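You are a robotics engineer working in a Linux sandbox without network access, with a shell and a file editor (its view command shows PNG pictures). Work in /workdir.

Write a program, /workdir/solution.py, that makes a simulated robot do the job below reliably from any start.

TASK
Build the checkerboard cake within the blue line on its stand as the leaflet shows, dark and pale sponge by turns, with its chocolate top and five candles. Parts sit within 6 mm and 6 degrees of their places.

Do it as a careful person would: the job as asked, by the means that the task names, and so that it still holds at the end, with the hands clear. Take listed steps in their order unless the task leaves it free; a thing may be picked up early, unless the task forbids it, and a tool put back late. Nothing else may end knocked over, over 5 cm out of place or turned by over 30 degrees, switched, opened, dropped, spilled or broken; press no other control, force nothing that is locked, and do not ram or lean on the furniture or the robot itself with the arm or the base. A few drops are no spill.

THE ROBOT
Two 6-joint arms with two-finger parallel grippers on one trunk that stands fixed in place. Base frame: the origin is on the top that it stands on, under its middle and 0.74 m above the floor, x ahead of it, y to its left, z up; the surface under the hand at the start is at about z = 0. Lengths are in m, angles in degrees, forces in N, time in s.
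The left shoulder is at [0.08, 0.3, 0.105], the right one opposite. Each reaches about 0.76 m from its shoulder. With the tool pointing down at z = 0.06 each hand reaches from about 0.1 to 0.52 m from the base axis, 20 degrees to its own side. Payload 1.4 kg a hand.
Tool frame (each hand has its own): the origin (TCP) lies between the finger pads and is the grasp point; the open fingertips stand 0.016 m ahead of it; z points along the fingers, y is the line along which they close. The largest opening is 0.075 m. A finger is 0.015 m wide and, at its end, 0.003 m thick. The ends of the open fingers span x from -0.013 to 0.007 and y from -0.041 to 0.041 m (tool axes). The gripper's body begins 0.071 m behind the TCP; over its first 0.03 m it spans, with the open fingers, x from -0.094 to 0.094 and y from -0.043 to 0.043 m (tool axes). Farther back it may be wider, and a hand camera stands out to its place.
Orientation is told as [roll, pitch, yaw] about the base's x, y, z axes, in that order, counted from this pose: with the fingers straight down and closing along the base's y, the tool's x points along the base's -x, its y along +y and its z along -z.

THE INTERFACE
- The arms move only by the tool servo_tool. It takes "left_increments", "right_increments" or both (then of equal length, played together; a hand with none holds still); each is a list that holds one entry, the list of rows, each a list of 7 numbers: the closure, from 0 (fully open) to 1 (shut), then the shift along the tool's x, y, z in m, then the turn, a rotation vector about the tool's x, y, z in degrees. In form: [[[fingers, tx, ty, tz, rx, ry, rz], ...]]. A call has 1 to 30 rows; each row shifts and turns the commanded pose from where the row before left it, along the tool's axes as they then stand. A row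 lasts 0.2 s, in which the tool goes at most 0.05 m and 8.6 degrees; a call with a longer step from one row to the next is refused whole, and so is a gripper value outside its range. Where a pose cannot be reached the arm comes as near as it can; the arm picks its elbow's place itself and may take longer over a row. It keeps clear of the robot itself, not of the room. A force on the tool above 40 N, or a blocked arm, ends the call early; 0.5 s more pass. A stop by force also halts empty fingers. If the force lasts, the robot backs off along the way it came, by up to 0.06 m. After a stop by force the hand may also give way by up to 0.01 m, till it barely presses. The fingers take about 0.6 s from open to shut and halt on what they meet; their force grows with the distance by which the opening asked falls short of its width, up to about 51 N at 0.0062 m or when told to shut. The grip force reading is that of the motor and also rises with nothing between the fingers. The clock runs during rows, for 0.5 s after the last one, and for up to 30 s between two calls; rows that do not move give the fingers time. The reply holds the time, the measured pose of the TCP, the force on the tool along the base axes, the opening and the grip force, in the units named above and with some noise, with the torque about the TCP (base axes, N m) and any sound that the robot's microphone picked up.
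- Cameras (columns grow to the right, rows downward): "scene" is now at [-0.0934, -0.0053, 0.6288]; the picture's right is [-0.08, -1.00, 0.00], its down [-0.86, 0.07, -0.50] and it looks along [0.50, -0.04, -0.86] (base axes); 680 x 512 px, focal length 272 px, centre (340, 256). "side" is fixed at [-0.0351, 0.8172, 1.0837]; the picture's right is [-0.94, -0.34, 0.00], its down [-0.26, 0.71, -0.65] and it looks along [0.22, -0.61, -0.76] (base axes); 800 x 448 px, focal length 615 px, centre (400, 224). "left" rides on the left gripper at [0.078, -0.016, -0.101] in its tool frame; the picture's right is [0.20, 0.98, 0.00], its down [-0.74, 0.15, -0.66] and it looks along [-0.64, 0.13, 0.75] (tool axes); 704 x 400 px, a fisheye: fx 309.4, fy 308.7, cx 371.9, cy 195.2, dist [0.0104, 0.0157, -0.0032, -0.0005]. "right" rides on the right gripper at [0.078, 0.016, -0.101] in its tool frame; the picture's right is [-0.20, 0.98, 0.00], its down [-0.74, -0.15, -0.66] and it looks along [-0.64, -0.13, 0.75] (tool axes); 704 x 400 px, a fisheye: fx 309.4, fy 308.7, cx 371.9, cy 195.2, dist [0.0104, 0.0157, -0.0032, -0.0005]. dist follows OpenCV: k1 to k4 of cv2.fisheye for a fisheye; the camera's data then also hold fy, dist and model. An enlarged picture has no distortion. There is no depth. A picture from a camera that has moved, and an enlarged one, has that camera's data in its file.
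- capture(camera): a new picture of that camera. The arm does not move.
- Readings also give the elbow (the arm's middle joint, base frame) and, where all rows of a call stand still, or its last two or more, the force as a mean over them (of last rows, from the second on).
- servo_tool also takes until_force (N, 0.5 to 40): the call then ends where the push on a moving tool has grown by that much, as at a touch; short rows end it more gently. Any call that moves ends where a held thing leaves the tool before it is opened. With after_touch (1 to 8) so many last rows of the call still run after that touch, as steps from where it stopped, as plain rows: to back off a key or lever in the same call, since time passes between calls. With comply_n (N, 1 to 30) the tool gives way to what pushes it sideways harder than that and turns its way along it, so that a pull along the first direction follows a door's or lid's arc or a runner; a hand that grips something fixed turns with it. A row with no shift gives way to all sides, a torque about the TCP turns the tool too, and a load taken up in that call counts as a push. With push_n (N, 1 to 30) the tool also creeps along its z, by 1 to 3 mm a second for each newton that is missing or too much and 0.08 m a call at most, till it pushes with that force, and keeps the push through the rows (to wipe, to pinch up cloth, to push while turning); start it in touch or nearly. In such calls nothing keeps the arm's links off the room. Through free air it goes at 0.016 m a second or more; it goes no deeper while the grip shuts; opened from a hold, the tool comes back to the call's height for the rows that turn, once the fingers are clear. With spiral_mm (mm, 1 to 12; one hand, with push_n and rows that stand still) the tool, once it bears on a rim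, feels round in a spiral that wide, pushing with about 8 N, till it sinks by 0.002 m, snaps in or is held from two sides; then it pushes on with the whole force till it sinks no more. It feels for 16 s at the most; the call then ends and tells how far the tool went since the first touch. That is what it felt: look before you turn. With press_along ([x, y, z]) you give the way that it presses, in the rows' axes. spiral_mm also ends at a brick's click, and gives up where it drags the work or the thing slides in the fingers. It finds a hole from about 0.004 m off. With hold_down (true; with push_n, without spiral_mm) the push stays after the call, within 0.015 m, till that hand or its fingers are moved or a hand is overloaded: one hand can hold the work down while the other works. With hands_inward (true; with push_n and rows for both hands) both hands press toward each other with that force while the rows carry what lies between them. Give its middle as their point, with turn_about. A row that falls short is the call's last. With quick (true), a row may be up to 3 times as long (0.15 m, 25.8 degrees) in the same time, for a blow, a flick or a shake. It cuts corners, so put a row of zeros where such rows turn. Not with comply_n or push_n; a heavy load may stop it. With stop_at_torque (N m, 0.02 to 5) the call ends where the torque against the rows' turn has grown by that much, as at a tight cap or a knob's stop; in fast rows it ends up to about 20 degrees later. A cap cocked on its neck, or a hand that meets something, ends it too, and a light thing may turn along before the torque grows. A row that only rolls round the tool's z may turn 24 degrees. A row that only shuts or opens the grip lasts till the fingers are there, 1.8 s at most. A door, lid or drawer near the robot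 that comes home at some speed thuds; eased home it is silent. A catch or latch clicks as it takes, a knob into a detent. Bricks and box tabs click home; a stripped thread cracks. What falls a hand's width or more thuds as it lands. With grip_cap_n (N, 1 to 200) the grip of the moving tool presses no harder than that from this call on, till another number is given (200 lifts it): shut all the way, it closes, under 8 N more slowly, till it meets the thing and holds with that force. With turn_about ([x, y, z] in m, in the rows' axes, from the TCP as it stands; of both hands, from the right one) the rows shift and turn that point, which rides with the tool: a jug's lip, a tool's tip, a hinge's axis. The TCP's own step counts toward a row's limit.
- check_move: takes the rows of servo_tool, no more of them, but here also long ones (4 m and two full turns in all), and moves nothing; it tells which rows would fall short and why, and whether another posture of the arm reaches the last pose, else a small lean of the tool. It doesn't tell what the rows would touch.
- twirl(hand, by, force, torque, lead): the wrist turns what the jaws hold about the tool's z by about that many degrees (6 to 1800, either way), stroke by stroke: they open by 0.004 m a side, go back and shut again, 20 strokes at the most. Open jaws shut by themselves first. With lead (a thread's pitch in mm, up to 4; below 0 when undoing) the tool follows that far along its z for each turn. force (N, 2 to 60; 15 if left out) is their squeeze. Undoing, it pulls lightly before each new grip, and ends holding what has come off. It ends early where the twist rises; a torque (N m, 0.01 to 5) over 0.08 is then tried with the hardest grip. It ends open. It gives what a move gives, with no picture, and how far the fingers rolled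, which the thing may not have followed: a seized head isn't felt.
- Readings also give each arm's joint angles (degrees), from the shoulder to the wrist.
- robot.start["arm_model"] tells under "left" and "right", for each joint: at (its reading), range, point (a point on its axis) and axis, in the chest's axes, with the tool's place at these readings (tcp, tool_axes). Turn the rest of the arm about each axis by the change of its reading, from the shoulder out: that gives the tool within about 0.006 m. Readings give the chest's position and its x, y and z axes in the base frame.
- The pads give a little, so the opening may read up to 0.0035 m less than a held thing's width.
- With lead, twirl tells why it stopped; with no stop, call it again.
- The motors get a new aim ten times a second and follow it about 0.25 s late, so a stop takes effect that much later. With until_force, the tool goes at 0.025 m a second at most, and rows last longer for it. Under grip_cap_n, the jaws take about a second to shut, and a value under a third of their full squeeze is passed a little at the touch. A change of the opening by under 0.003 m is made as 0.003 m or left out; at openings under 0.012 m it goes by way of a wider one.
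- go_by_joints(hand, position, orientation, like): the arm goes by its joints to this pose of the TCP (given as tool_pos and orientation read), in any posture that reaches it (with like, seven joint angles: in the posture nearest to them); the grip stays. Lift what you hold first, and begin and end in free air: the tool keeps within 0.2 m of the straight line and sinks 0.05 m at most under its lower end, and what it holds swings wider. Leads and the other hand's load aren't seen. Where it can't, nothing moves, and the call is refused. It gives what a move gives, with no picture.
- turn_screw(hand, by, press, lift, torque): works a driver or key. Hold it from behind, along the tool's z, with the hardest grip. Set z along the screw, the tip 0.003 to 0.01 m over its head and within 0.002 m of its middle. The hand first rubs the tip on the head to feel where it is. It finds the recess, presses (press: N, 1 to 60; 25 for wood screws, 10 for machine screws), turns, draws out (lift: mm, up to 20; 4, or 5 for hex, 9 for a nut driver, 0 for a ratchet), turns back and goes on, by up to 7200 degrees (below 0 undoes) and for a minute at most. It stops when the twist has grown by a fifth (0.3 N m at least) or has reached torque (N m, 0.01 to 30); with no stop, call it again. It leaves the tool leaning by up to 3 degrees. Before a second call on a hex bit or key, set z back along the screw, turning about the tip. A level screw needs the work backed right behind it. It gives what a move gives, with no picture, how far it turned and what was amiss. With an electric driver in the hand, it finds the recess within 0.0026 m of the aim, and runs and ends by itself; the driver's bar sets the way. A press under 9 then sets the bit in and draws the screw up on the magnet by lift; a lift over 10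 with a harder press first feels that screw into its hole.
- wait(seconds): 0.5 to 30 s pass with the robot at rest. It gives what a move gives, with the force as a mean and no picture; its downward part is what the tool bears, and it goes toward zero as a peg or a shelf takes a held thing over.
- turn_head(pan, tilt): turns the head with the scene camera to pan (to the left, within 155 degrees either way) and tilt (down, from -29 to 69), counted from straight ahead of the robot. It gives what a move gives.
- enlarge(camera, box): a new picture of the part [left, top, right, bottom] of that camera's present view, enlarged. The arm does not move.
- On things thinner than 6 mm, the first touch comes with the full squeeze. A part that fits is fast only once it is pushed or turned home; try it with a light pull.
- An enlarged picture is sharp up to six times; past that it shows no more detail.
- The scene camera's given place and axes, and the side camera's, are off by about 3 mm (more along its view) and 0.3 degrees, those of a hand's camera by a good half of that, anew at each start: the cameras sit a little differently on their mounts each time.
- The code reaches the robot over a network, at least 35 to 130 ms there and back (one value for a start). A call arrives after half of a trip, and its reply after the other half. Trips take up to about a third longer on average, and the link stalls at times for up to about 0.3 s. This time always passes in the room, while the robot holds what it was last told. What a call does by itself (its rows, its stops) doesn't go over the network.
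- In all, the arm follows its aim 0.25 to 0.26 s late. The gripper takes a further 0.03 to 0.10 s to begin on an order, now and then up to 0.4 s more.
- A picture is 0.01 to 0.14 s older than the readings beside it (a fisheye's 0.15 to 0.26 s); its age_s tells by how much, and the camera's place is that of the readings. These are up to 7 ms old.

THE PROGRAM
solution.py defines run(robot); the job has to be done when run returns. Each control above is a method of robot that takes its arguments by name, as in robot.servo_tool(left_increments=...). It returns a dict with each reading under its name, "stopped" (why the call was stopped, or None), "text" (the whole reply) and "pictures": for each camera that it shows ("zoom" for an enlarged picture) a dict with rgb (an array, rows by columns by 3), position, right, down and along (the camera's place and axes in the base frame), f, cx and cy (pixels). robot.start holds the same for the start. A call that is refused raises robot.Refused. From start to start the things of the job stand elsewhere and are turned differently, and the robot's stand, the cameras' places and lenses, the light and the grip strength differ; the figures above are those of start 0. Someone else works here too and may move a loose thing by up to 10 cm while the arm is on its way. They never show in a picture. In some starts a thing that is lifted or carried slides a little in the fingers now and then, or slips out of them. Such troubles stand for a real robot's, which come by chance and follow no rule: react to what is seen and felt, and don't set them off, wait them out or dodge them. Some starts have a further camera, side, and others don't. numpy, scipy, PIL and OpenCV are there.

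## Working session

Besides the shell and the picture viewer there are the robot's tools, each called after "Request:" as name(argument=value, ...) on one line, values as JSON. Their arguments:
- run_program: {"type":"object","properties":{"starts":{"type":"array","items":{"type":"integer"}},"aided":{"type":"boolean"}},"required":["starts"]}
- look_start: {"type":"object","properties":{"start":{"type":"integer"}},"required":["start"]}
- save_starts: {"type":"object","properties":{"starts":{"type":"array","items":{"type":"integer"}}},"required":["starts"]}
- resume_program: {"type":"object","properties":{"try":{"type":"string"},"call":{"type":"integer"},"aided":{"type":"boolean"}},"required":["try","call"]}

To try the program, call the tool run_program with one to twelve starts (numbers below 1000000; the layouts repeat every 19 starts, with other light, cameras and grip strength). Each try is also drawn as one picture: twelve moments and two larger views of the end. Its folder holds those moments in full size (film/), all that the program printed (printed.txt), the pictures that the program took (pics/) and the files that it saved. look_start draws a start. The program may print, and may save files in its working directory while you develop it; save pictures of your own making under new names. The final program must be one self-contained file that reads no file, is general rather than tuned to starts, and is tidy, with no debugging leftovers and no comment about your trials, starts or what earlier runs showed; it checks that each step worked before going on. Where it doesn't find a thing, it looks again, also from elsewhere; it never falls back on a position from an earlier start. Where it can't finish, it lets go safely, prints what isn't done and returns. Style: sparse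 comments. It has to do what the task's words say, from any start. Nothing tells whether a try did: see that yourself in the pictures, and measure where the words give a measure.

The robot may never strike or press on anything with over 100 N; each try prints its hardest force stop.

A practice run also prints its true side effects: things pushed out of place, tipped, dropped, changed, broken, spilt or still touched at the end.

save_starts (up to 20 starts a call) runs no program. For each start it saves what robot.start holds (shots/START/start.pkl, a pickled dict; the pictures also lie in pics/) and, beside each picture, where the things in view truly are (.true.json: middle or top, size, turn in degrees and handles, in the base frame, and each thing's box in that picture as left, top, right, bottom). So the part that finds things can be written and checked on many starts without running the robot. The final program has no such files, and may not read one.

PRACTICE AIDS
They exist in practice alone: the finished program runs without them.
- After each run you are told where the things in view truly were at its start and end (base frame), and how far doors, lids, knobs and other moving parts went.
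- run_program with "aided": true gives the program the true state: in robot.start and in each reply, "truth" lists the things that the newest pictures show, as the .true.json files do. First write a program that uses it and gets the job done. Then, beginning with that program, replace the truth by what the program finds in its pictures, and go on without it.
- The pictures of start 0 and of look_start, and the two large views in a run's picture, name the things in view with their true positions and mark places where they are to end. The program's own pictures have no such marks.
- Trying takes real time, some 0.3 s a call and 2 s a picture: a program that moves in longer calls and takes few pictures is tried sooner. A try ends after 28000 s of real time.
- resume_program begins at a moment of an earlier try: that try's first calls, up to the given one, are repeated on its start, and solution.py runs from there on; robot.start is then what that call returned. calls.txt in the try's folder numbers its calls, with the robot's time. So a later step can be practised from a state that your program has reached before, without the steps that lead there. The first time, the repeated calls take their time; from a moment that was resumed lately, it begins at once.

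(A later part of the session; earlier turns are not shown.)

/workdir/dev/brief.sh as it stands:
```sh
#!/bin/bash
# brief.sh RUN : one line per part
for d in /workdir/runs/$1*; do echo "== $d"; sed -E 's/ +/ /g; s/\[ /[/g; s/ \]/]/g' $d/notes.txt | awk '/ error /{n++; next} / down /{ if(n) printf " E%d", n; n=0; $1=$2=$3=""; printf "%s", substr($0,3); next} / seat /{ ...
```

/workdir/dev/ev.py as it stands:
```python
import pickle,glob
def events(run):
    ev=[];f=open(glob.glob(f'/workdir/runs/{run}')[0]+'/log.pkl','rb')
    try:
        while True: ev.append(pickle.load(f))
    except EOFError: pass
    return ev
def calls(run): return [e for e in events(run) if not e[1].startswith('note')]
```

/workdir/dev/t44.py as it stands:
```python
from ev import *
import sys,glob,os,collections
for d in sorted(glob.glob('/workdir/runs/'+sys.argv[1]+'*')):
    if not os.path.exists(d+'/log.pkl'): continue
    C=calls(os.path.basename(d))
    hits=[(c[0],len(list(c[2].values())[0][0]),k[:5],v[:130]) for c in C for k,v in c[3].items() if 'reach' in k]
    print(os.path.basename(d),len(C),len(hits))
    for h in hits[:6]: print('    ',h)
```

```bash
cd /workdir; dev/brief.sh 038_start20 260 | sed -n 6,17p; grep -B7 "cannot reach" runs/038_start20/notes.txt | sed -E 's/ +/ /g' | cut -c1-170;  grep -B3 "the cake is not" runs/038_start20/notes.txt | sed -E 's/ +/ /g' | cut -c1-170; grep -B6 "out of reach" runs/038_start31/notes.txt | sed -E 's/ +/ /g' | cut -c1-170; cd dev; python3 t44.py 038_start31
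```

```text
c73 p34 [311s cpu 22] pale small ring right 0.1 E3 [-0.3 0.4 0.1] 0.92 16.0 | true rel [1. 0. 15.] t0 [-0.2 -0.2 1.5] 0.38 1.0 | true rel [1. 0. 2.] t0  seat 0.89 118.99 [0.2 0. 0.6] 1.2 [100. 100.] | true [418. -70. 67.] t0 
c103 p45 [446s cpu 24] dark round right 0.31 E3 [0.1 -1.3 -0.6] 0.89 17.28 | true rel [1. -1. 16.] t0  seat 0.68 39.22 [-0. -0. 1.5] 1.81 [100. 100. 100.] | true [418. -71. 67.] t0 
c132 p56 [557s cpu 26] pale large ring left 1.42 E2 [-0.4 0.3 2.7] 0.89 -1.0 | true rel [0. 1. 1.] t1  seat 0.92 99.81 [0.3 0.4 0.7] 0.55 [100.] | true [418. -70. 93.] t0 
c161 p66 [670s cpu 32] dark small ring right 8.34
  c166 p68 TROUBLE the dark small ring is not where it was  seat 0.0 0.0 [-0. 0. 0.] 0.0 [100. 25.6] | true [160. -358. 13.] t0 
c178 p73 [715s cpu 40] dark small ring right 3.79 slid?
c195 p79 [778s cpu 41] dark small ring right 0.1 slid? E2 [-0.1 -0.3 0.4] 0.47 16.0 | true rel [0. 0. 17.] t1 [-1.5 -0.9 0.7] 1.65 1.0 | true rel [0. 0. 1.] t1  seat 0.72 66.55 [-0.1 -0.3 1.2] 0.75 [100. 100.] | true [418. -70. 93.] t0 
c223 p89 [877s cpu 42] pale round right 0.46 E3 [-0.6 -0.5 1.7] 1.54 16.78 | true rel [1. 0. 18.] t4  seat 0.95 54.0 [0.1 -0.1 -0.5] 0.17 [100. 98.7 100.] | true [419. -69. 93.] t0 
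c252 p100 [968s cpu 44] dark large ring left 1.87 E2 [-1.5 -0.9 1.3] 0.13 -1.0 | true rel [-1. -1. -0.] t0 E3 [0. -1.4 1.1] 0.55 -1.0 | true rel [0. -1. -0.] t0  seat 0.86 108.01 [-0.5 -1.4 0.5] 0.25 [100.] | true [417. -72. 119.] t0 
c294 p115 [1122s cpu 46] pale small ring right 0.36 E3 [-0. -0.8 -1.9] 0.38 16.0 | true rel [0. 0. 13.] t0 [-0.8 -0.1 0.2] 0.42 1.0 | true rel [0. 1. 1.] t0  seat 0.69 63.71 [-0.2 0.3 0.1] 1.22 [100. 100.] | true [417. -71. 119.] t0 
c324 p126 [1241s cpu 49] dark round right 0.93 slid? slid? E5 [-2. -1.1 4.] 2.22 18.39 | true rel [1. 0. 20.] t8 [-3.1 -2.1 -0.6] 2.32 19.53 | true rel [0. -1. 17.] t15 slid? E1
  c361 p140 TROUBLE the right hand cannot reach its goal  seat 0.0 0.0 [-0. 0. -0.] 0.0 [100. 100. 9.4] | true [418. -71. 67.] t0 
c359 p139 last 0.89 51.74 [0.8 0.1 0. ] rel [ 1.6 -0.4 52. ] 0.0 [0.2 0.1 0. ] | true [419. -70. 119.] t0 miss [6.1 5.5 1.4]
c359 p139 down [-3.1 -2.1 -0.6] 2.32 19.53 | true rel [ 0. -1. 17.] t15
c361 p140 slid? 0.68 59.29 [(np.float64(0.74), 62), (np.float64(0.69), 58), (np.float64(0.75), 63), (np.float64(0.64), 57), (np.float64(0.74), 61), (np.float64(0.58), 64)
c361 p140 held 0.75 63.46 [-3.4 -0.4 2.3] [-11.7 -7. ] [1.1 0.2 0.7] 40.5 0.86 | true [422. -69. 154.] t16 miss [4.4 5. 1.9]
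c361 p140 cake 0.81 83.93 [ 0.2 -0.1 -0. ] [-0.3 0.3] [0.3 0.2 0.1] | true [417. -70. 34.] t0 miss [7. 5.2 1.4]
c361 p140 last 0.59 42.16 [-0.9 -0.4 -0. ] rel [ 0.8 -0.8 52. ] 0.0 [0.3 0.2 0. ] | true [419. -70. 119.] t0 miss [5.3 4.9 1.4]
c361 p140 error [4.4 2.3 5.1] 13.68 | true rel [ 3. 1. 35.] t16
c361 p140 TROUBLE the right hand cannot reach its goal
c462 p176 cross 0.87 101.0 gap [-0.1 -0.2 -0. 0.3] step [-0.4 -0.1 0.3] parallax 47.4 0.89
c462 p176 down [-0.4 -1.4 3. ] 0.18 -3.0 | true rel [-2. 1. -0.5] t0
c466 p177 cake 0.37 26.86 [-0.6 -2.2 -1. ] [-0. 0.6] [0.6 0.4 1.7] | true [417. -70. 34.] t0 miss [6. 4.1 0.2]
c466 p177 TROUBLE the cake is not where it was
c168 p67 seat 0.85 93.94 [-0.2 0.6 0.7] 0.45 [100.] | true [417. -70. 93.] t0 miss [-2.1 0.6 2.2]
c168 p67 [675s cpu 25] PLAN dark small ring right 2.67 lean 12.0 None
c172 p68 stand 0.88 257.47 [420.4 -67.2 47.5] | true [417. -70. 34.] t0 miss [ 3.5 2.8 -6.5]
c173 p69 locate dark small ring 0.86 146.0 [-6.5 0.8 4.1] [-15.7 0.4] [0.1 0.1 0.2] | true [ 206. -309. 26.] t17 miss [-4. 3.6 0.3]
c174 p69 off [1.1 0. 0.4] [ 0.1 -0.1 0. -0.3 -0. 0.2] [ 0.1 0.2 0.2 0. -0.1 -0. ]
c175 p70 locate dark small ring 0.93 138.0 [-0.3 -0.3 -0.7] [-15.6 0.4] [0.1 0.1 0.2] | true [ 206. -309. 26.] t17 miss [-4.3 3.3 -0.4]
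c176 p70 TROUBLE the right arm was stopped: out of reach
--
c188 p75 candle [244. -31.5 19. ] 0.0 | true [244. -35. 54.] t0 miss [0. 3.5 0. ]
c188 p75 [722s cpu 31] PLAN dark small ring right 5.63 lean 12.0 None
c191 p76 stand 0.88 254.41 [420.4 -67.1 47.4] | true [417. -70. 34.] t0 miss [ 3.5 2.9 -6.6]
c192 p77 locate dark small ring 0.96 161.0 [-6.4 0.8 3.4] [-15.2 0.2] [0.1 0.1 0.2] | true [ 206. -309. 26.] t17 miss [-4.2 3.7 -0. ]
c193 p77 off [-0.5 0.7 -0.9] [ 0.7 0.2 0.1 0.1 -0.5 -0.9] [0. 0. 0. 0. 0. 0.]
c194 p78 locate dark small ring 0.92 135.53 [ 0.2 -0.1 -0.2] [-15.6 0.4] [0.1 0.1 0.2] | true [ 206. -309. 26.] t17 miss [-4.1 3.6 -0.2]
c195 p78 TROUBLE the right arm was stopped: out of reach
038_start31 625 2
     (176, 14, 'right', "row 1 (row 1: the arm would meet the robot's body; short by 0.006 m and 0.0 degrees)")
     (195, 14, 'right', "row 1 (row 1: the arm would meet the robot's body; short by 0.003 m and 0.0 degrees)")
```

```bash
cd /workdir; wc -l src/*.py; cat src/c_arm.py
```

```text
  160 src/a_geom.py
  386 src/b_vision.py
  250 src/c_arm.py
  206 src/d_table.py
  501 src/e_baker.py
   20 src/z_run.py
 1523 total
# ---------------------------------------------------------------- arms

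SHOULDER, LINKS, ELBOW = (0.02, 0.105), np.array([0.264, 0.2523, 0.074]), 13.75
WRIST = np.array([-0.044, 0, -0.1663])
LIMITS = np.array([[-125, -70, 30, -80, -70, -112], [125, 110, 168, 83, 70, 112]])
SHAKE = np.outer([0.4, -0.35, 0.3, -0.25, 0.2, -0.15, 0.1, 0], [1, 1, -1.3, 1.5, 1.5, 1.5])
OPEN = 0.0755
# Cuts through a finger: place along the tool's z, extent along x, thickness.
FINGER = [(0.016, -0.004, 0.007, 0.003), (0., -0.013, 0.007, 0.006), (-0.03, -0.03, 0.004, 0.018),
          (-0.05, -0.055, 0., 0.028), (-0.07, -0.085, -0.002, 0.028)]
PAD = np.array([0.001, 0, 0.011])
TIP = np.array([0.006, 0.0015, 0.016])
# How far off the readings may be: the joints (degrees) and the arm's foot (m).
DOUBT = np.array([1, 1, 1.5, 3, 3, 3, 0.004, 0.004, 0.004])


def skeleton(q):
    """Shoulder, elbow, forearm's end and wrist, from the arm's foot."""
    slopes = np.radians(np.cumsum(q[1:4]) - [0, ELBOW, 0])
    r = np.cumsum(np.r_[SHOULDER[0], LINKS * np.sin(slopes)])
    z = np.cumsum(np.r_[SHOULDER[1], LINKS * np.cos(slopes)])
    return np.c_[r * np.cos(np.radians(q[0])), r * np.sin(np.radians(q[0])), z]


def forward(q):
    R = turn(UP * np.radians(q[0])) @ Rotation.from_euler('YXZ', [sum(q[1:4]) - 180, *q[4:]], True).as_matrix() @ DOWN
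    return Pose(skeleton(q)[-1] - R @ WRIST, R)


def inverse(pose):
    wrist = pose.at(WRIST)
    swing = heading(wrist)
    pitch, yaw, roll = Rotation.from_matrix(turn(-UP * np.radians(swing)) @ pose.R @ DOWN).as_euler('YXZ', True)
    a, b, c = LINKS
    r = norm(wrist[:2]) + c * np.sin(np.radians(pitch)) - SHOULDER[0]
    z = wrist[2] + c * np.cos(np.radians(pitch)) - SHOULDER[1]
    bend = np.arccos(np.clip((r * r + z * z - a * a - b * b) / (2 * a * b), -1, 1))
    shoulder = np.degrees(np.arctan2(r, z) - np.arctan2(b * np.sin(bend), a + b * np.cos(bend)))
    elbow = np.degrees(bend) + ELBOW
    return np.array([swing, shoulder, elbow, 180 + pitch - shoulder - elbow, yaw, roll])


def box(xs, ys, zs):
    return np.array([[x, y, z] for z in zs for x in xs for y in ys], float)


def hand_blocks(width):
    """Convex blocks that make up the fingers and the gripper's body, in the tool's axes."""
    blocks = []
    for side in (1, -1):
        cuts = [box((x0, x1), side * (width / 2 + np.array([0, t])), [z]) for z, x0, x1, t in FINGER]
        blocks += [np.vstack(pair) for pair in zip(cuts, cuts[1:])]
    half = max(0.045, width / 2 + 0.03)
    return blocks + [box((-0.094, 0.006), (-half, half), (-0.1, -0.066))]


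class Arm:
    """One arm, with a model of how its true pose differs from its readings."""

    def __init__(self, robot, side):
        self.robot, self.side = robot, side
        self.foot = np.r_[np.add(robot.start['arm_model'][side]['point'][0], robot.start['chest position'])[:2], 0]
        self.error, self.sightings = np.zeros(len(DOUBT)), []
        self.closure, self.held, self.squash, self.bias = 0., None, None, np.zeros(3)
        self.read(robot.start)
        self.aim, self.sent, self.slack = self.q, self.q, np.zeros(6)
        self.mount = forward(self.q).shifted(self.foot).inverse() * camera_pose(robot.start['pictures'][side])
        self.lens = self.mount
        self.gain = white_balance(View(robot.start['pictures'][side]), self.pose.p[1])

    def read(self, reply):
        R = Rotation.from_euler('xyz', reply[f'{self.side}_orientation'], True).as_matrix() @ DOWN
        self.q = inverse(Pose(reply[f'{self.side}_tool_pos'] - self.foot, R))
        self.width = reply[f'{self.side}_width']

    def tool(self, q, error=None):
        error = self.error if error is None else error
        return forward(q + error[:6]).shifted(self.foot + error[6:])

    @property
    def pose(self):
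        return self.tool(self.q)

    @property
    def load(self):
        return self.held.put(self.pose * self.held.pose)

    def solve(self, pose, spare=0.):
        """The joint readings that put the tool there, or None."""
        q = inverse(pose.shifted(-self.foot - self.error[6:])) - self.error[:6]
        return q if (q > LIMITS[0] + spare).all() and (q < LIMITS[1] - spare).all() else None

    def reach(self, pose):
        q = self.solve(pose, -2)
        if q is None:
            raise Trouble(f'the {self.side} hand cannot reach its goal')
        return q

    def points(self, width):
        """Points on the fingers, the body and the camera, in the tool's axes."""
        blocks = hand_blocks(width)
        stalk = np.linspace([0, 0, -0.09], self.mount.p, 5)
        camera = self.mount.at(box((-0.015, 0.015), (-0.015, 0.015), (-0.028, 0.002)))
        return np.vstack([np.linspace(b[:4], b[4:], 3).reshape(-1, 3) for b in blocks] + [stalk, camera])

    def leeway(self, q):
        """How much nearer to its own shoulder and upper arm the robot would let the hand come."""
        hand = np.vstack([box((-0.085, -0.01), (-0.035, 0, 0.035), (-0.05, -0.1, -0.15)), self.mount.at(-0.01 * UP)])
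        shoulder, elbow = skeleton(q)[:2]
        arm = np.vstack([np.linspace(0 * UP, shoulder, 10), np.linspace(shoulder, elbow, 20)])
        return norm(forward(q).at(hand)[:, None] - arm).min() - 0.06

    def blocks(self):
        joints = np.vstack([0 * UP, skeleton(self.q + self.error[:6])]) + self.foot
        cube = box(*[(-0.02, 0.02)] * 3)
        links = [np.vstack([a + cube, b + cube]) for a, b in zip(joints, [*joints[1:], self.pose.at(WRIST * [1, 0, 0.6])])]
        return links + [self.pose.at(b) for b in (*hand_blocks(self.width), self.points(self.width)[-13:])]

    def view(self, picture, margin):
        aside = (forward(self.q).shifted(self.foot) * self.mount).inverse() * camera_pose(picture)
        view = View(picture, self.gain, self.pose * self.lens * aside)
        view.cover([self.pose.at(block) for block in hand_blocks(self.width)], margin)
        return view

    def look(self, *close):
        """A picture from the hand and, if any things are named, an enlarged one of these."""
        picture = self.robot.capture(camera=self.side)['pictures'][self.side]
        self.q = inverse((camera_pose(picture) * self.mount.inverse()).shifted(-self.foot))
        views = [self.view(picture, 0.002)]
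        if close:
            uv = views[0].project(np.vstack([thing.hull() for thing in close]))
            size = np.array(views[0].free.shape[::-1])
            box = [*np.clip(uv.min(0) - 20, 0, size - 60), *np.clip(uv.max(0) + 20, 60, size)]
            reply = self.robot.enlarge(camera=self.side, box=[int(v) for v in box])
            views.append(self.view(reply['pictures']['zoom'], 0.0005))
        return views

    def find_tips(self, views):
        """Corrects the camera's place on the hand by where the open fingertips stand in these pictures."""
        view, light = views[-1], np.max([view.image[..., 1] for view in views], 0)
        tips = (TIP + [0, self.width / 2, 0]) * [[1, 1, 1], [1, -1, 1]]
        across = []
        for uv in view.project(self.pose.at(tips)):
            window = uv + np.stack(np.meshgrid(*[np.arange(-15, 15, 0.25)] * 2), -1)
            patch = sample(light, window)
            dark = patch < (np.percentile(patch, 4) + np.median(patch[:16])) / 2
            row = len(dark) - np.argmin(dark.sum(1)[::-1] >= 12)
            if row == len(dark):
                return
            ray = view.rays(window[row][dark[row]].mean(0)) @ self.pose.R
            across.append(np.eye(3) - np.outer(ray, ray))
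        place = np.linalg.solve(sum(across), sum(m @ tip for m, tip in zip(across, tips)))
        note('  tips', (place - self.mount.p) * 1e3, [round(norm(m @ (tip - place)) * 1e3, 2) for m, tip in zip(across, tips)])  #dev
        if norm(place - self.mount.p) < 0.009 and norm(across[0] @ (tips[0] - place)) < 0.0008:
            self.lens = Pose(place, self.mount.R)

    def learn(self):
        """Refines the model with the sightings of level things whose places are known."""

        def misses(x):
            rows = []
            for q, seen, true, tilt in self.sightings:
                pose = self.tool(q, x * DOUBT) * self.lens * seen
                rows += [(pose.p - true) / [0.002, 0.002, 0.0015], pose.axis[:2] / tilt]
            rows = np.concatenate(rows)
            return np.r_[rows / (1 + rows ** 2 / 9) ** 0.3, x]

        if self.sightings:
            self.error = least_squares(misses, self.error / DOUBT, max_nfev=12).x * DOUBT

    def play(self, path, **options):
        """Runs through these joint angles, one a row, and comes to rest."""
        self.aim = path[-1]
        first, *rest = np.array([*path, self.aim, self.aim]) - self.slack
        path = np.array([*self.steps([first], 0.04, self.sent), *rest])
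        for part in np.split(path, range(30, len(path), 30)):
            poses = [forward(q) for q in (self.sent, *part)]
            steps = [a.inverse() * b for a, b in zip(poses, poses[1:])]
            rows = [[self.closure, *s.p.tolist(), *np.degrees(turn_vector(s.R)).tolist()] for s in steps]
            reply = self.robot.servo_tool(**{f'{self.side}_increments': [rows]}, **options)
            self.read(reply)
            self.sent = part[-1]
            if reply['stopped'] or 'out of reach' in reply['text']:
                self.aim, self.sent, self.slack = self.q, self.q, np.zeros(6)
                raise Trouble(f'the {self.side} arm was stopped: {reply["stopped"] or "out of reach"}')

    def steps(self, goals, pace, start=None):
        """Rows from the present aim through these joint angles, at most `pace` metres each."""
        path = [self.aim if start is None else start]
        for goal in goals:
            poses = [forward(q) for q in np.linspace(path[-1], goal, 7)]
            rate = max(max(norm(b.p - a.p) / pace, norm(turn_vector(a.R.T @ b.R)) / min(4 * pace, 0.13))
                       for a, b in zip(poses, poses[1:]))
            path += list(np.linspace(path[-1], goal, int(6 * rate) + 2)[1:])
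        return path[1:]

    def line(self, goal, pace=0.012):
        start = self.tool(self.aim)
        count = int(norm(goal.p - start.p) / 0.02) + 1
        return self.steps([self.reach(start.towards(goal, share)) for share in np.linspace(0, 1, count + 1)[1:]], pace)

    def move(self, goal, pace=0.012):
        self.play(self.line(goal, pace))

    def settle(self, goal, within=0.001):
        """Moves in a line and ends with a fading shake, which frees the joints from their friction."""
        slack = self.slack
        for attempt in range(4):
            path = self.line(goal)
            self.play([*path, *(path[-1] + SHAKE)])
            if attempt and norm(self.pose.p - goal.p) > 0.015:
                self.slack = slack
                raise Trouble(f'the {self.side} hand is held up')
            miss = norm((self.pose.p - goal.p) * [1, 1, 0.4])
            note('    off', (self.pose.p - goal.p) * 1e3, self.q - self.aim, self.slack)  #dev
            self.slack = np.clip(self.slack + (0.4 if miss < 0.0015 else 0.6) * (self.q - self.aim), -4.5, 4.5)
            if miss < within:
                break

    def ease(self, step, sway=0., pace=0.002, shake=0.5):
        """Shifts the tool slowly, with a tremble against friction and a circling that lets a part find its hole."""
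        start, count = self.tool(self.aim), int(norm(step) / pace) + 1
        path = []
        for k in range(1, count + 7):
            size = min(k / 2, 1, (count + 6 - k) / 6)
            shift = min(k / count, 1) * step + size * sway * spokes(5)[k % 5]
            path.append(self.reach(start.shifted(shift)) + size * shake * SHAKE[0] * (-1) ** k)
        self.play(path)
        note('    eased', (self.pose.p - start.p - step) * 1e3, self.q - self.aim)  #dev

    def raised(self, q, level):
        """The same pose at this height, leaning out as far as the reach demands."""
        pose = self.tool(q)
        out = unit((pose.p - self.foot) * [1, 1, 0])
        for lean in np.radians(np.arange(0, 60, 2.)):
            p = np.r_[pose.p[:2], max(level, pose.p[2])] - 0.1 * lean * out * (norm(pose.p - self.foot) > 0.4)
            lifted = self.solve(Pose(p, turn(lean * np.cross(out, UP)) @ pose.R), -2)
            if lifted is not None:
                return lifted
        return q

    def fingers(self, width, force=None):
        """Opens or shuts the fingers and waits till they stand still."""
        self.closure = float(np.clip(1 - width / OPEN, 0, 1))
        for _ in range(4):
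            before = self.width
            rows = {f'{self.side}_increments': [[[self.closure, 0, 0, 0, 0, 0, 0]] * 4]}
            self.read(self.robot.servo_tool(**rows, **({'grip_cap_n': force} if force else {})))
            if min(abs(self.width - before), abs(self.width - width)) < 0.0012:
                break
```

```bash
cd /workdir; cat src/e_baker.py
```

```text
# ---------------------------------------------------------------- the job

Hold = namedtuple('Hold', 'height ready width asked force free')
# Height of the pads over the part's foot; opening on the way in, on the part and as asked; force; opening to let go.
# Large rings are taken by the wall, small ones from inside, and rounds by their upper half, which stays above the ring.
HOLDS = {'large': Hold(0.0085, 0.043, 0.0233, 0., 9., 0.033), 'small': Hold(0.0105, 0.012, 0.030, 0.035, 200., 0.018),
         'round': Hold(0.0195, 0.066, 0.0468, 0., 3.5, 0.053), 'top': Hold(0.0145, 0.058, 0.038, 0., 6., 0.048),
         'candle': Hold(0.048, 0.03, 0.0078, 0., 8., 0.02)}
# Heights over a part's place: where it is lined up, then the stops on its way down. It is let go at the last.
STOPS = {'large': (0.007, -0.001), 'small': (0.033, 0.016, 0.001), 'round': (0.031, 0.016), 'top': (0.008, -0.003),
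         'candle': (0.025, 0.01, 0.003)}
EASE = {'large': (0., 0.002), 'small': (0., 0.002), 'round': (0.0015, 0.00066), 'top': (0., 0.002), 'candle': (0.0006, 0.0012)}
SOFT = ('large', 'round', 'top')
NESTED = ('small', 'round', 'candle')
LIFT = 0.04
LEVEL = np.array([0.002, 0.002, 1e-5])
SPINS = np.arange(-180, 180, 12)
Plan = namedtuple('Plan', 'cost arm thing grip')


class Baker(Table):
    """Plans the grips and moves the parts."""

    def __init__(self, robot):
        super().__init__(robot)
        self.tries, self.failed = 0, []

    def grips(self, kind):
        """Tool poses that hold this kind of part, in the part's axes, each with its cost."""
        for lean in range(-24 if kind == 'small' else 0, 48, 4):
            for side in (np.mean(SPONGE[kind]) * np.array([1, -1]) if kind == 'large' else [0]):
                yield Pose([0, side, HOLDS[kind].height], attitude(0, lean)) * Pose(-PAD), ((lean - 12) / 14) ** 2

    def approach(self, arm, thing, pose, grip, spins, width, watched=False):
        """The easiest spin of the grip about the thing at this pose, as (cost, grip), or None."""
        options, points, spare = [], arm.points(max(width, HOLDS[thing.kind].width)), -1 if arm.held else 3
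        if thing.kind == 'small':
            points = points[(norm(grip.at(points)[:, :2]) > thing.radius) | (grip.at(points)[:, 2] > LAYER)]
        for spin in spins:
            tool = pose.spun(spin) * grip
            if abs(wrap(heading(tool.axis - tool.R[:, 0]) - heading(pose.p - arm.foot))) < 110:
                joints = [arm.solve(tool, spare), arm.solve(tool.shifted(LIFT * pose.axis), spare - 1.5)]
                if joints[0] is not None and joints[1] is not None:
                    parallax = angle(pose.p - self.head['position'], pose.p - tool.at(arm.lens.p))
                    cost = ((joints[0][4:] / [25, 60]) ** 2).sum() + 2 * ramp(joints[0][2], 65, 35)
                    cost += 3 * sum(norm(tool.p - other.p) < 0.03 and norm(turn_vector(tool.R.T @ other.R)) < 0.45
                                    for other in self.failed if not arm.held)
                    options.append((cost + 2 * watched * ramp(parallax, 28, 8), tool, joints))
        best = None
        for cost, tool, joints in sorted(options, key=lambda option: option[0]):
            if best and cost > best[0]:
                break
            play = min(map(arm.leeway, joints))
            cost += 8 * ramp(self.room(tool.shifted(0.01 * UP).at(points), thing), 0.011, 0.002) ** 2
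            cost += 6 * ramp(play, 0.02, 0.008) ** 2
            if (not best or cost < best[0]) and play > 0.008 and self.room(tool.at(points), thing) > 0.001:
                best = cost, pose.inverse() * tool
        return best

    def arrival(self, arm, thing, grip, goal):
        """The easiest way to stand at the goal with the thing in this grip, as (cost, grip), or None."""
        spins = np.arange(5) * 72 if thing.kind == 'top' else SPINS
        return self.approach(arm, thing, goal, grip, spins, HOLDS[thing.kind].free, thing.kind != 'small')

    def overhang(self, thing):
        """The shift that gets a thing out from under the stand's plate."""
        away = (thing.pose.p - self.stand.pose.p) * [1, 1, 0]
        depth = PLATE_R + thing.radius + 0.006 - norm(away)
        return unit(away) * max(depth, 0) * (thing.pose.p[2] < PLATE_Z - LAYER)

    def plan(self, thing, goal):
        """The easiest way to bring the thing to this goal in one go."""
        plans = [Plan(np.inf, None, thing, None)]
        for arm, other in zip(self.arms, self.arms[::-1]):
            crowding = 10 * ramp(norm(thing.pose.p - other.foot), 0.18, 0.14)
            for grip, cost in self.grips(thing.kind):
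                pick = self.approach(arm, thing, thing.pose, grip, SPINS, HOLDS[thing.kind].ready)
                place = pick and self.arrival(arm, thing, pick[1], goal.shifted(0.008 * unit(goal.p - arm.foot)))
                if place:
                    cost += pick[0] + place[0] + crowding + (not arm.sightings) + 2 * self.overhang(thing).any()
                    plans.append(Plan(cost, arm, thing, pick[1]))
        return min(plans, key=lambda plan: plan.cost)

    def free_spots(self, thing, apart=0.03):
        """Places on the board where the thing would fit, the nearest and roomiest first."""
        rows = self.home.p[0] + np.arange(thing.radius - 0.2, 0.04, 0.01)
        grid = ground_points(rows, np.arange(self.ends[0], self.ends[-1] + 0.005, 0.01), BOARD_Z).reshape(-1, 3)
        gaps = np.min([norm((grid - other.pose.p)[:, :2]) - other.radius for other in self.others(thing) + self.fixed], 0)
        gaps -= thing.radius
        spots = []
        for i in np.argsort(norm(grid - thing.pose.p) + 6 * np.maximum(0.03 - gaps, 0)):
            if gaps[i] > 0.005 and all(norm(grid[i] - spot.p) > apart for spot in spots):
                spots.append(Pose(grid[i]))
        return spots

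    def route(self, thing, goal):
        """The easiest way to the goal, as (cost, plan, the spot where the thing is put down on the way, or None)."""
        direct = self.plan(thing, goal)
        routes = [(direct.cost, direct, None)]
        for spot in self.free_spots(thing, 0.07)[:10] if direct.cost > 6 else []:
            first = self.plan(thing, spot)
            if first.arm:
                pose, thing.pose = thing.pose, spot
                routes.append((first.cost + self.plan(thing, goal).cost + 3, first, spot))
                thing.pose = pose
        return min(routes, key=lambda route: route[0])

    def locate(self, arm, thing, tilt, first=False):
        """Measures a thing where it is expected."""
        guess, shift = thing, 0.003 if thing.kind == 'candle' else 0.008
        views = arm.look(*[thing] * (thing.kind == 'candle' and not first))
        if thing.kind == 'candle' and first:
            for _, seen in upright_candles(views[0], thing.pose.p, 0.02, thing.pose.p[2])[:1]:
                guess = seen
        fit = fit_part(views, guess, self.others(thing), shift, tilt)
        note('  locate', thing, fit.quality, fit.count, (fit.pose.p - thing.pose.p) * 1e3, np.degrees(fit.pose.axis[:2]), fit.spread[:3] * 1e3, miss(fit.things[0]))  #dev
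        if fit.quality < 0.45 or fit.count < 25:
            raise Trouble(f'the {thing} is not where it was')
        R = align(thing.pose.axis, fit.pose.axis) @ thing.pose.R
        thing.pose = fit.pose if thing.kind == 'top' else Pose(fit.pose.p, R)

    def watch(self, arm, *also):
        """Pictures of the held part. A candle is too slim to be measured without enlarging."""
        return arm.look(*[arm.load, *also] * (arm.held.kind == 'candle'))

    def check_hold(self, arm, views, first=False, sunk=False):
        """Measures how the thing sits in the fingers, in which it may have slid or swung.

        Too little is seen of a part that has sunk into its hole to search for it: it is only followed.
        """
        kind = arm.held.kind
        good = 0.6 if kind in ('top', 'candle') else 0.7

        def attempt(change, shift, tilt, wind=True):
            held = arm.held.put(arm.pose * Pose(PAD) * change * Pose(-PAD) * arm.held.pose)
            return fit_part(views, held, self.others(), shift, tilt, arm.pose, arm.squash, wind)

        steady = kind in ('round', 'candle') and not first
        fit = attempt(Pose(0 * UP), *((0.0006, 2.) if steady else (0.002, 4.)), first)
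        if not sunk and (fit.quality < good or norm(fit.pose.p - arm.load.pose.p) > (0.0008 if steady else 0.002)):
            sag = -0.005 * arm.pose.R[2]
            droop = np.array([np.sign(arm.held.pose.p[1]), 0, 0] if kind == 'large' else [0, 1, 0])
            angles = (0, 10, 25, 45, 70, 90) if kind == 'large' else (0, 8, -8, 20, -20, 35, -35)
            fits = [attempt(Pose(sag * (a == 0 or kind == 'large'), turn(np.radians(a) * droop)), 0.003, 8.) for a in angles]
            note('  slid?', fit.quality, fit.count, [(round(f.quality, 2), int(f.count)) for f in fits])  #dev
            best = max(fits, key=lambda fit: fit.quality ** 2 * fit.count)
            fit = best if best.quality ** 2 * best.count > 1.15 * fit.quality ** 2 * fit.count else fit
        note('  held', fit.quality, fit.count, (arm.pose.local(fit.pose.p) - arm.held.pose.p) * 1e3, np.degrees(fit.pose.axis[:2]), fit.spread[:3] * 1e3, arm.width * 1e3, fit.squash, miss(fit.things[0]))  #dev
        if (fit.quality < 0.5 * good or fit.count < 15) and not (sunk and kind == 'round'):
            raise Trouble(f'the {arm.held} is not seen in the hand')
        arm.held.pose, arm.squash = arm.pose.inverse() * fit.pose, fit.squash

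    def holding(self, arm):
        width = HOLDS[arm.held.kind].width
        return 0.026 < arm.width < 0.0335 if arm.held.kind == 'small' else 0.6 * width - 0.0012 < arm.width < width + 0.004

    def reach_for(self, arm, thing, grip):
        """Brings the open fingers around the thing."""
        tilt = 6. if thing.kind == 'small' or thing.pose.axis[2] < 0.9999 else 1.5 if thing.kind == 'candle' else 0.7
        arm.closure = 1 - HOLDS[thing.kind].ready / OPEN
        self.travel(arm, arm.reach((thing.pose * grip).shifted(LIFT * thing.pose.axis)))
        _, stand = self.sight_cake(quality=0.6, count=50)
        if stand and norm(stand.p - self.stand.pose.p) > 0.025:
            raise Trouble('the stand has been moved')
        self.locate(arm, thing, tilt, True)
        self.failed.append(thing.pose * grip)
        for height in (0.026, 0, 0):
            arm.settle((thing.pose * grip).shifted(height * thing.pose.axis), 0.0012 + height / 20)
            self.locate(arm, thing, tilt)
            off = norm(arm.pose.p - thing.pose.at(grip.p))
            if off < 0.0025:
                break
        if off > (0.007 if thing.kind == 'small' else 0.005):
            raise Trouble(f'the fingers are not around the {thing}')
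        self.failed.pop()

    def pick(self, arm, thing, grip):
        hold = HOLDS[thing.kind]
        self.reach_for(arm, thing, grip)
        arm.fingers(hold.asked, hold.force)
        note('  gripped', arm.width * 1e3, Log.me.last[arm.side + '_grip_force'])  #dev
        self.loose.remove(thing)
        self.stray = None
        arm.held, arm.bias = thing.put(arm.pose.inverse() * thing.pose), np.zeros(3)
        arm.squash = min(arm.width / hold.width, 0.92) if thing.kind in SOFT else None
        if not self.holding(arm):
            raise Trouble(f'the fingers missed the {thing}')
        if self.overhang(thing).any():
            arm.move(arm.tool(arm.aim).shifted(self.overhang(thing) + 0.003 * UP), 0.004)
        arm.move(arm.tool(arm.aim).shifted(0.03 * thing.pose.axis))
        self.check_hold(arm, self.watch(arm), True)
        pad, meant = arm.held.pose.local(PAD), grip.at(PAD)
        note('  slid', (norm(pad[:2]) - norm(meant[:2])) * 1e3, (pad[2] - meant[2]) * 1e3)  #dev
        if np.hypot(norm(pad[:2]) - norm(meant[:2]), pad[2] - meant[2]) > 0.008 and thing.kind != 'candle':
            raise Trouble(f'the {thing} has slid in the fingers')

    def release(self, arm):
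        """Lets go, backs off and returns the thing at the pose where it was left."""
        thing = arm.load
        arm.fingers(HOLDS[thing.kind].free)
        self.back_off(arm)
        return thing

    def back_off(self, arm):
        arm.held = None
        arm.play(arm.steps([arm.raised(arm.aim, arm.pose.p[2] + h) for h in (0.018, 0.035)], 0.012))

    def set_down(self, arm, spots):
        """Puts the held thing on the first of these spots that the hand can reach, as level as it can."""
        grip = arm.held.pose.inverse()
        tilt = align(UP, arm.load.pose.axis)
        for share in (0, 0.3, 0.6, 1):
            for spot in spots:
                thing = arm.held.put(Pose(spot.p, turn(share * turn_vector(tilt))))
                goal = thing.pose.shifted((spot.p[2] - thing.hull()[:, 2].min()) * UP)
                way = self.arrival(arm, arm.held, grip, goal.shifted(0.003 * UP))
                if way:
                    self.travel(arm, arm.reach((goal * way[1]).shifted(0.03 * UP)))
                    with suppress(Trouble):
                        self.check_hold(arm, self.watch(arm))
                    arm.ease((spot.p[2] - arm.load.hull()[:, 2].min()) * UP, pace=0.003)
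                    thing = self.release(arm)
                    self.loose.append(thing.put(Pose(np.r_[thing.pose.p[:2], spot.p[2]], align(thing.pose.axis, UP) @ thing.pose.R)))
                    return
        raise Trouble(f'there is no place to put the {arm.held} down')

    def sockets(self):
        """The candles' places, the farthest first."""
        ray = min((self.home.p - arm.foot for arm in self.arms), key=norm)
        return [Pose(self.cake[10].pose.at(hole - HOLE_DEPTH * UP), self.stand.pose.R) for hole in HOLES[np.argsort(-HOLES @ ray)]]

    def goal(self):
        """Where the next part belongs."""
        index, level = len(self.cake) - 1, self.stand.pose.R
        kind = PARTS[index][0]
        if kind == 'candle':
            return next(s for s in self.sockets() if all(norm(s.p - candle.pose.p) > 0.02 for candle in self.cake[11:]))
        if kind in ('small', 'round'):
            return Pose(self.cake[-1].pose.p, level)
        return self.stand.pose * Pose(index // 3 * LAYER * UP)

    def check_cake(self, views, hiding):
        """Measures where the cake is, and where the part that takes the next one lies within it."""
        fit = self.fit_cake(views, self.stand.pose.p, hiding)
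        note('  cake', fit.quality, fit.count, (fit.pose.p - self.stand.pose.p) * 1e3, np.degrees(fit.pose.axis[:2]), fit.spread[:3] * 1e3, miss(fit.things[0]))  #dev
        if fit.quality > 0.4:
            self.move_cake(fit.pose)
        elif not any(thing.kind == 'top' for thing in hiding) or fit.count > 40 * fit.quality:
            raise Trouble('the cake is not where it was')
        last = self.cake[:11][-1]
        if last.kind in ('large', 'small', 'top'):
            fit = Fit(views, [last], hiding + self.others(last), LEVEL, 0.01, COARSE[1:])
            note('  last', fit.quality, fit.count, (fit.pose.p - last.pose.p) * 1e3, 'rel', self.stand.pose.local(fit.pose.p) * 1e3, heading(fit.pose.R[:, 0]), fit.spread[:3] * 1e3, miss(fit.things[0]))  #dev
            if fit.quality > 0.4:
                self.move_cake(fit.pose, self.cake.index(last))

    def top_layer(self):
        """The sponges that are open to view."""
        return self.cake[(len(self.cake) - 2) // 3 * 3 + 1:] if 1 < len(self.cake) < 11 else []

    def seat(self, view):
        """Adds the next part to the cake if the picture shows it in its place."""
        kind, tone = PARTS[len(self.cake) - 1]
        goal, nested = self.goal(), kind in NESTED
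        shift = np.array([0.0003, 0.0003, 0.005] if nested else [0.004, 0.004, 0.0006])
        fit = fit_part([view], Thing(kind, tone, goal), self.others(), shift, 3.)
        off = goal.local(fit.pose.p)
        askew = max(angle(fit.pose.axis, goal.axis), abs(heading(goal.R.T @ fit.pose.R[:, 0])) * (kind == 'top'))
        self.cake.append(fit.things[0].put(Pose(goal.at(off * [1, 1, 0]), align(fit.pose.axis, goal.axis) @ fit.pose.R)))
        shares = [colour_share(view, part, self.others(part)) for part in self.top_layer()]
        note('  seat', fit.quality, fit.count, off * 1e3, askew, np.array(shares) * 100, miss(fit.things[0]))  #dev
        placed = norm(off) < (0.004 if nested else min(0.0024 + 0.0004 * self.tries, 0.0042)) and askew < (6 if nested else 3)
        if placed and fit.quality > (0.25 if nested else 0.5) and min(shares, default=1) > 0.9:
            self.tries, self.failed = 0, []
            return True
        self.cake.pop()
        return False

    def find_place(self, views, load):
        """Where the pictures show the place for this held part."""
        self.check_cake(views, [load])
        if load.kind == 'candle':
            fit = Fit(views[-1:], [Thing('hole', None, self.goal())], [load, *self.cake[11:]], LEVEL / 2, 0.01, FINE[2:])
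            note('  hole', fit.quality, fit.count, (fit.pose.p - self.goal().p) * 1e3)  #dev
            if fit.quality > 0.5 and fit.count > 20:
                return fit.pose
        return self.goal()

    def measure(self, arm, sunk=False):
        """The poses of the held part and of its place, from one and the same view."""
        views = self.watch(arm, Thing('hole', None, self.goal()))
        self.check_hold(arm, views, sunk=sunk)
        load = arm.load.put(squashed(arm.pose, arm.squash or 1) * arm.load.pose)
        return arm.load.pose, self.find_place(views, load).shifted(-arm.bias)

    def cross_check(self, arm, held, goal, resting=False):
        """Corrects the place by a picture from the head, above all along the hand camera's line of sight."""
        view, record = self.close_up(), [thing.pose for thing in self.cake]
        load = arm.held.put(squashed(arm.pose, arm.squash or 1) * held)
        with suppress(Trouble):
            shift = self.find_place([view], load).p - goal.p
            seen = arm.held.put(held.shifted(shift))
            for _ in range(2):
                fit = fit_part([view], seen, self.others(), 0.002, 0.5, arm.pose.shifted(shift), arm.squash)
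                seen = fit.things[0]
            ray, sight = unit(held.p - view.eye), unit(held.p - arm.pose.at(arm.lens.p))
            across = np.eye(3) - np.outer(ray, ray)
            gap = np.r_[across @ (seen.pose.p - held.p - shift), resting * (goal.p - held.p)[2]]
            known = np.vstack([across, resting * UP])
            doubt = np.outer(sight, sight) + np.eye(3) * {'top': 1., 'large': 0.4}.get(load.kind, 0.02)
            step = doubt @ known.T @ np.linalg.solve(known @ doubt @ known.T + 0.015 * np.eye(4), gap)
            note('  cross', fit.quality, fit.count, 'gap', gap * 1e3, 'step', step * 1e3, 'parallax', angle(ray, sight), fit.squash)  #dev
            if fit.quality > 0.5 and fit.count > 25 and norm(arm.bias + step) < (0.01 if load.kind == 'top' else 0.006):
                arm.bias, goal = arm.bias + step, goal.shifted(-step)
        for thing, pose in zip(self.cake, record):
            thing.pose = pose
        return goal

    def line_up(self, arm, hover):
        kind = arm.held.kind
        within = 0.0007 if kind in ('round', 'candle') else 0.0009
        for attempt in range(8):
            held, goal = self.measure(arm)
            if attempt == 1 and kind != 'small':
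                goal = self.cross_check(arm, held, goal)
            error = goal.local(held.p) - hover * UP
            R = goal.spun(72 * round(heading(held.R[:, 0]) / 72)).R if kind == 'top' else align(held.axis, goal.axis) @ held.R
            askew = np.degrees(norm(turn_vector(held.R.T @ R)))
            note(' error', error * 1e3, askew, true_rel(arm.load, self))  #dev
            if attempt and norm(error[:2]) < within * (1 + attempt / 6) and abs(error[2]) < 0.003 and askew < 1.5 + attempt / 6:
                return held, goal
            arm.settle(Pose(goal.at(hover * UP), R) * arm.held.pose.inverse(), 0.8 * within)
        raise Trouble(f'the {arm.held} cannot be lined up')

    def lower(self, arm, held, goal, attempt):
        """Lowers the lined-up part and tells whether it can be let go there."""
        kind = arm.held.kind
        _, *stops = STOPS[kind]
        for stop in stops + 2 * stops[-1:]:
            height = stop
            if kind == 'round':
                # The fingertips must be able to open above the ring.
                tips = held.local(arm.pose.at(arm.points(arm.width)))[:, 2].min()
                height = max(stop, LAYER + 0.004 - tips)
            arm.ease(goal.at(height * UP) - held.p, *EASE[kind])
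            try:
                held, goal = self.measure(arm, kind in NESTED)
            except Trouble:
                return False
            if kind == 'top':
                # The top hides nearly all of the cake from the hand.
                goal = self.cross_check(arm, held, goal, resting=True)
            *aside, above = goal.local(held.p) - height * UP
            tilt = angle(held.axis, goal.axis)
            note(' down', (goal.local(held.p) - height * UP) * 1e3, tilt, height * 1e3, true_rel(arm.load, self))  #dev
            if norm(aside) > (0.003 if kind in NESTED else 0.0016 + 0.0006 * attempt):
                return False
            if above > 0.006 or tilt > (2.6 if kind == 'round' else 6) or height > stop + 0.004:
                return False
            if stop == stops[-1] and -0.003 < above < {'round': 0.002, 'top': 0.005}.get(kind, 0.0035):
                return True
        return False

    def confirm(self, arm, thing):
        """Looks whether the part that the hand has just left lies in its place."""
        self.tries += 1
        self.loose.append(thing)
        view = self.inspect(arm, self.goal().p)
        self.loose.remove(thing)
        self.check_cake([view], [thing.put(self.goal())])
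        if not self.seat(view):
            raise Trouble(f'the {thing} has not stayed in its place')

    def place(self, arm):
        hover, *stops = STOPS[arm.held.kind]
        goal = self.goal()
        way = self.arrival(arm, arm.held, arm.held.pose.inverse(), goal.shifted((max(stops[-1], 0) + 0.003) * UP))
        if not way:
            raise Trouble(f'the {arm.held} cannot be put in its place as it is held')
        self.travel(arm, arm.reach((goal * way[1]).shifted((hover + 0.018) * UP)))
        for attempt in range(4):
            if self.lower(arm, *self.line_up(arm, hover), attempt):
                return self.confirm(arm, self.release(arm))
            lift = hover + 0.004 - self.goal().local(arm.load.pose.p)[2]
            arm.move(arm.tool(arm.aim).shifted(max(lift, 0.005) * UP))
        raise Trouble(f'the {arm.held} does not go down into its place')

    def prepare(self, plan):
        """Gets the other arm out of the way and tells whether the plan stands, which it does not after a calibration."""
        if not plan.arm:
            raise Trouble(f'no {plan.thing} is within reach')
        for arm in self.arms:
            if arm is not plan.arm:
                self.park(arm)
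        if plan.arm.sightings:
            return True
        self.calibrate(plan.arm)
        return False

    def jammed(self, thing):
        aside = norm(self.goal().local(thing.pose.at(LAYER / 2 * UP))[:2])
        return thing.kind in ('small', 'round') and aside < 0.008 and angle(thing.pose.axis, UP) > 6

    def nudge(self, thing):
        """Presses lightly on the high edge of a part that is jammed askew in its ring, so that it drops in."""
        shift = (0.009 - thing.radius) * unit(thing.pose.axis * [1, 1, 0]) + 0.02 * UP
        mark = Thing('round', thing.tone, self.goal().shifted(shift))
        self.loose.remove(thing)
        plan = self.plan(mark, mark.pose)
        self.loose.append(thing)
        note('PLAN nudge', plan.cost, shift * 1e3)  #dev
        if self.prepare(plan):
            arm, plan.arm.closure = plan.arm, 1.
            self.travel(arm, arm.reach((mark.pose * plan.grip).shifted(LIFT * UP)))
            self.check_cake(arm.look(), [thing])
            arm.settle((self.goal() * Pose(shift) * plan.grip).shifted(0.026 * UP), 0.002)
            arm.ease(-0.026 * UP)
            self.back_off(arm)
            self.loose.remove(thing)
            self.stray = None
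            self.confirm(arm, thing)

    def add(self):
        """Fetches the next part and puts it in its place, or on a spot from where it can be put there."""
        if self.stray and self.jammed(self.stray) and self.tries < 4:
            return self.nudge(self.stray)
        part = Thing(*PARTS[len(self.cake) - 1], self.goal())
        goal = part.pose.shifted(max(STOPS[part.kind][-1], 0) * UP)
        things = [self.stray] if self.stray else [thing for thing in self.loose if str(thing) == str(part)]
        if not things:
            raise Trouble(f'no {part} is to be seen')
        cost, plan, spot = min((self.route(thing, goal) for thing in things), key=lambda route: route[0])
        note('PLAN', plan.thing, plan.arm and plan.arm.side, cost, 'lean', plan.arm and angle(plan.grip.axis, -UP), spot and spot.p)  #dev
        if self.prepare(plan):
            self.pick(plan.arm, plan.thing, plan.grip)
            if spot:
                self.set_down(plan.arm, [spot])
            else:
                self.place(plan.arm)

    def free_hands(self):
        for arm in self.arms:
            if arm.held and self.holding(arm):
                self.set_down(arm, self.free_spots(arm.load))
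            elif arm.held:
                self.release(arm)
            elif arm.pose.p[2] < 0.08:
                self.back_off(arm)

    def find_stray(self, view):
        """The next part, if it lies on the stand or on the cake, but not in its place."""
        kind, tone = PARTS[len(self.cake) - 1]
        goal = self.goal().p
        feet = goal[2] + LAYER * np.array([0.5, 1] if kind in NESTED else [0])
        for fit in detect(view, kind, tone, goal, 0.08, feet, self.cake, 3, 12.):
            thing = fit.things[0]
            note('  stray?', fit.quality, fit.count, (fit.pose.p - goal) * 1e3, angle(fit.pose.axis, UP), miss(thing))  #dev
            if abs(fit.pose.p[2] - feet[0]) < 0.03 and (kind == 'top' or colour_share(view, thing, self.cake) > 0.8):
                flat = angle(fit.pose.axis, UP) < 4 and abs(fit.pose.p[2] - feet[-1]) < 0.015
                return thing.put(levelled(fit.pose, view.eye, feet[-1])) if flat else thing

    def review(self):
        """Compares the record of the cake with a close picture from the head."""
        view = self.close_up()
        self.loose, self.stray = [], None
        with suppress(Trouble):
            self.check_cake([view], [])
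        self.move_cake(levelled(self.stand.pose, view.eye, PLATE_Z))
        if len(self.cake) > 10:
            candles = [Thing('candle', None, socket) for socket in self.sockets()]
            note('  review', [round(float(blue_share(view, c)), 2) for c in candles], self.top_offset * 1e3)  #dev
            self.cake[11:] = [candle for candle in candles if blue_share(view, candle) > 0.25]
            if self.cake[11:] or self.top_offset < 0.005:
                return
            self.cake.pop()
        if self.seat(view):
            return
        self.stray = self.find_stray(view)
        for part in self.top_layer():
            share = colour_share(view, part, self.others(part) + [self.stray] * bool(self.stray))
            note('  review', part, share)  #dev
            if share < 0.5 and not self.stray:
                del self.cake[self.cake.index(part):]
                self.stray = self.find_stray(view)
                break

    def take_stock(self):
        """Frees the hands and finds out how things stand."""
        self.free_hands()
        self.find_cake()
        self.review()
        if not self.done:
            self.survey()

    @property
    def top_offset(self):
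        return norm(self.stand.pose.local(self.cake[10].pose.p)[:2])

    @property
    def done(self):
        return len(self.cake) > len(PARTS)
```

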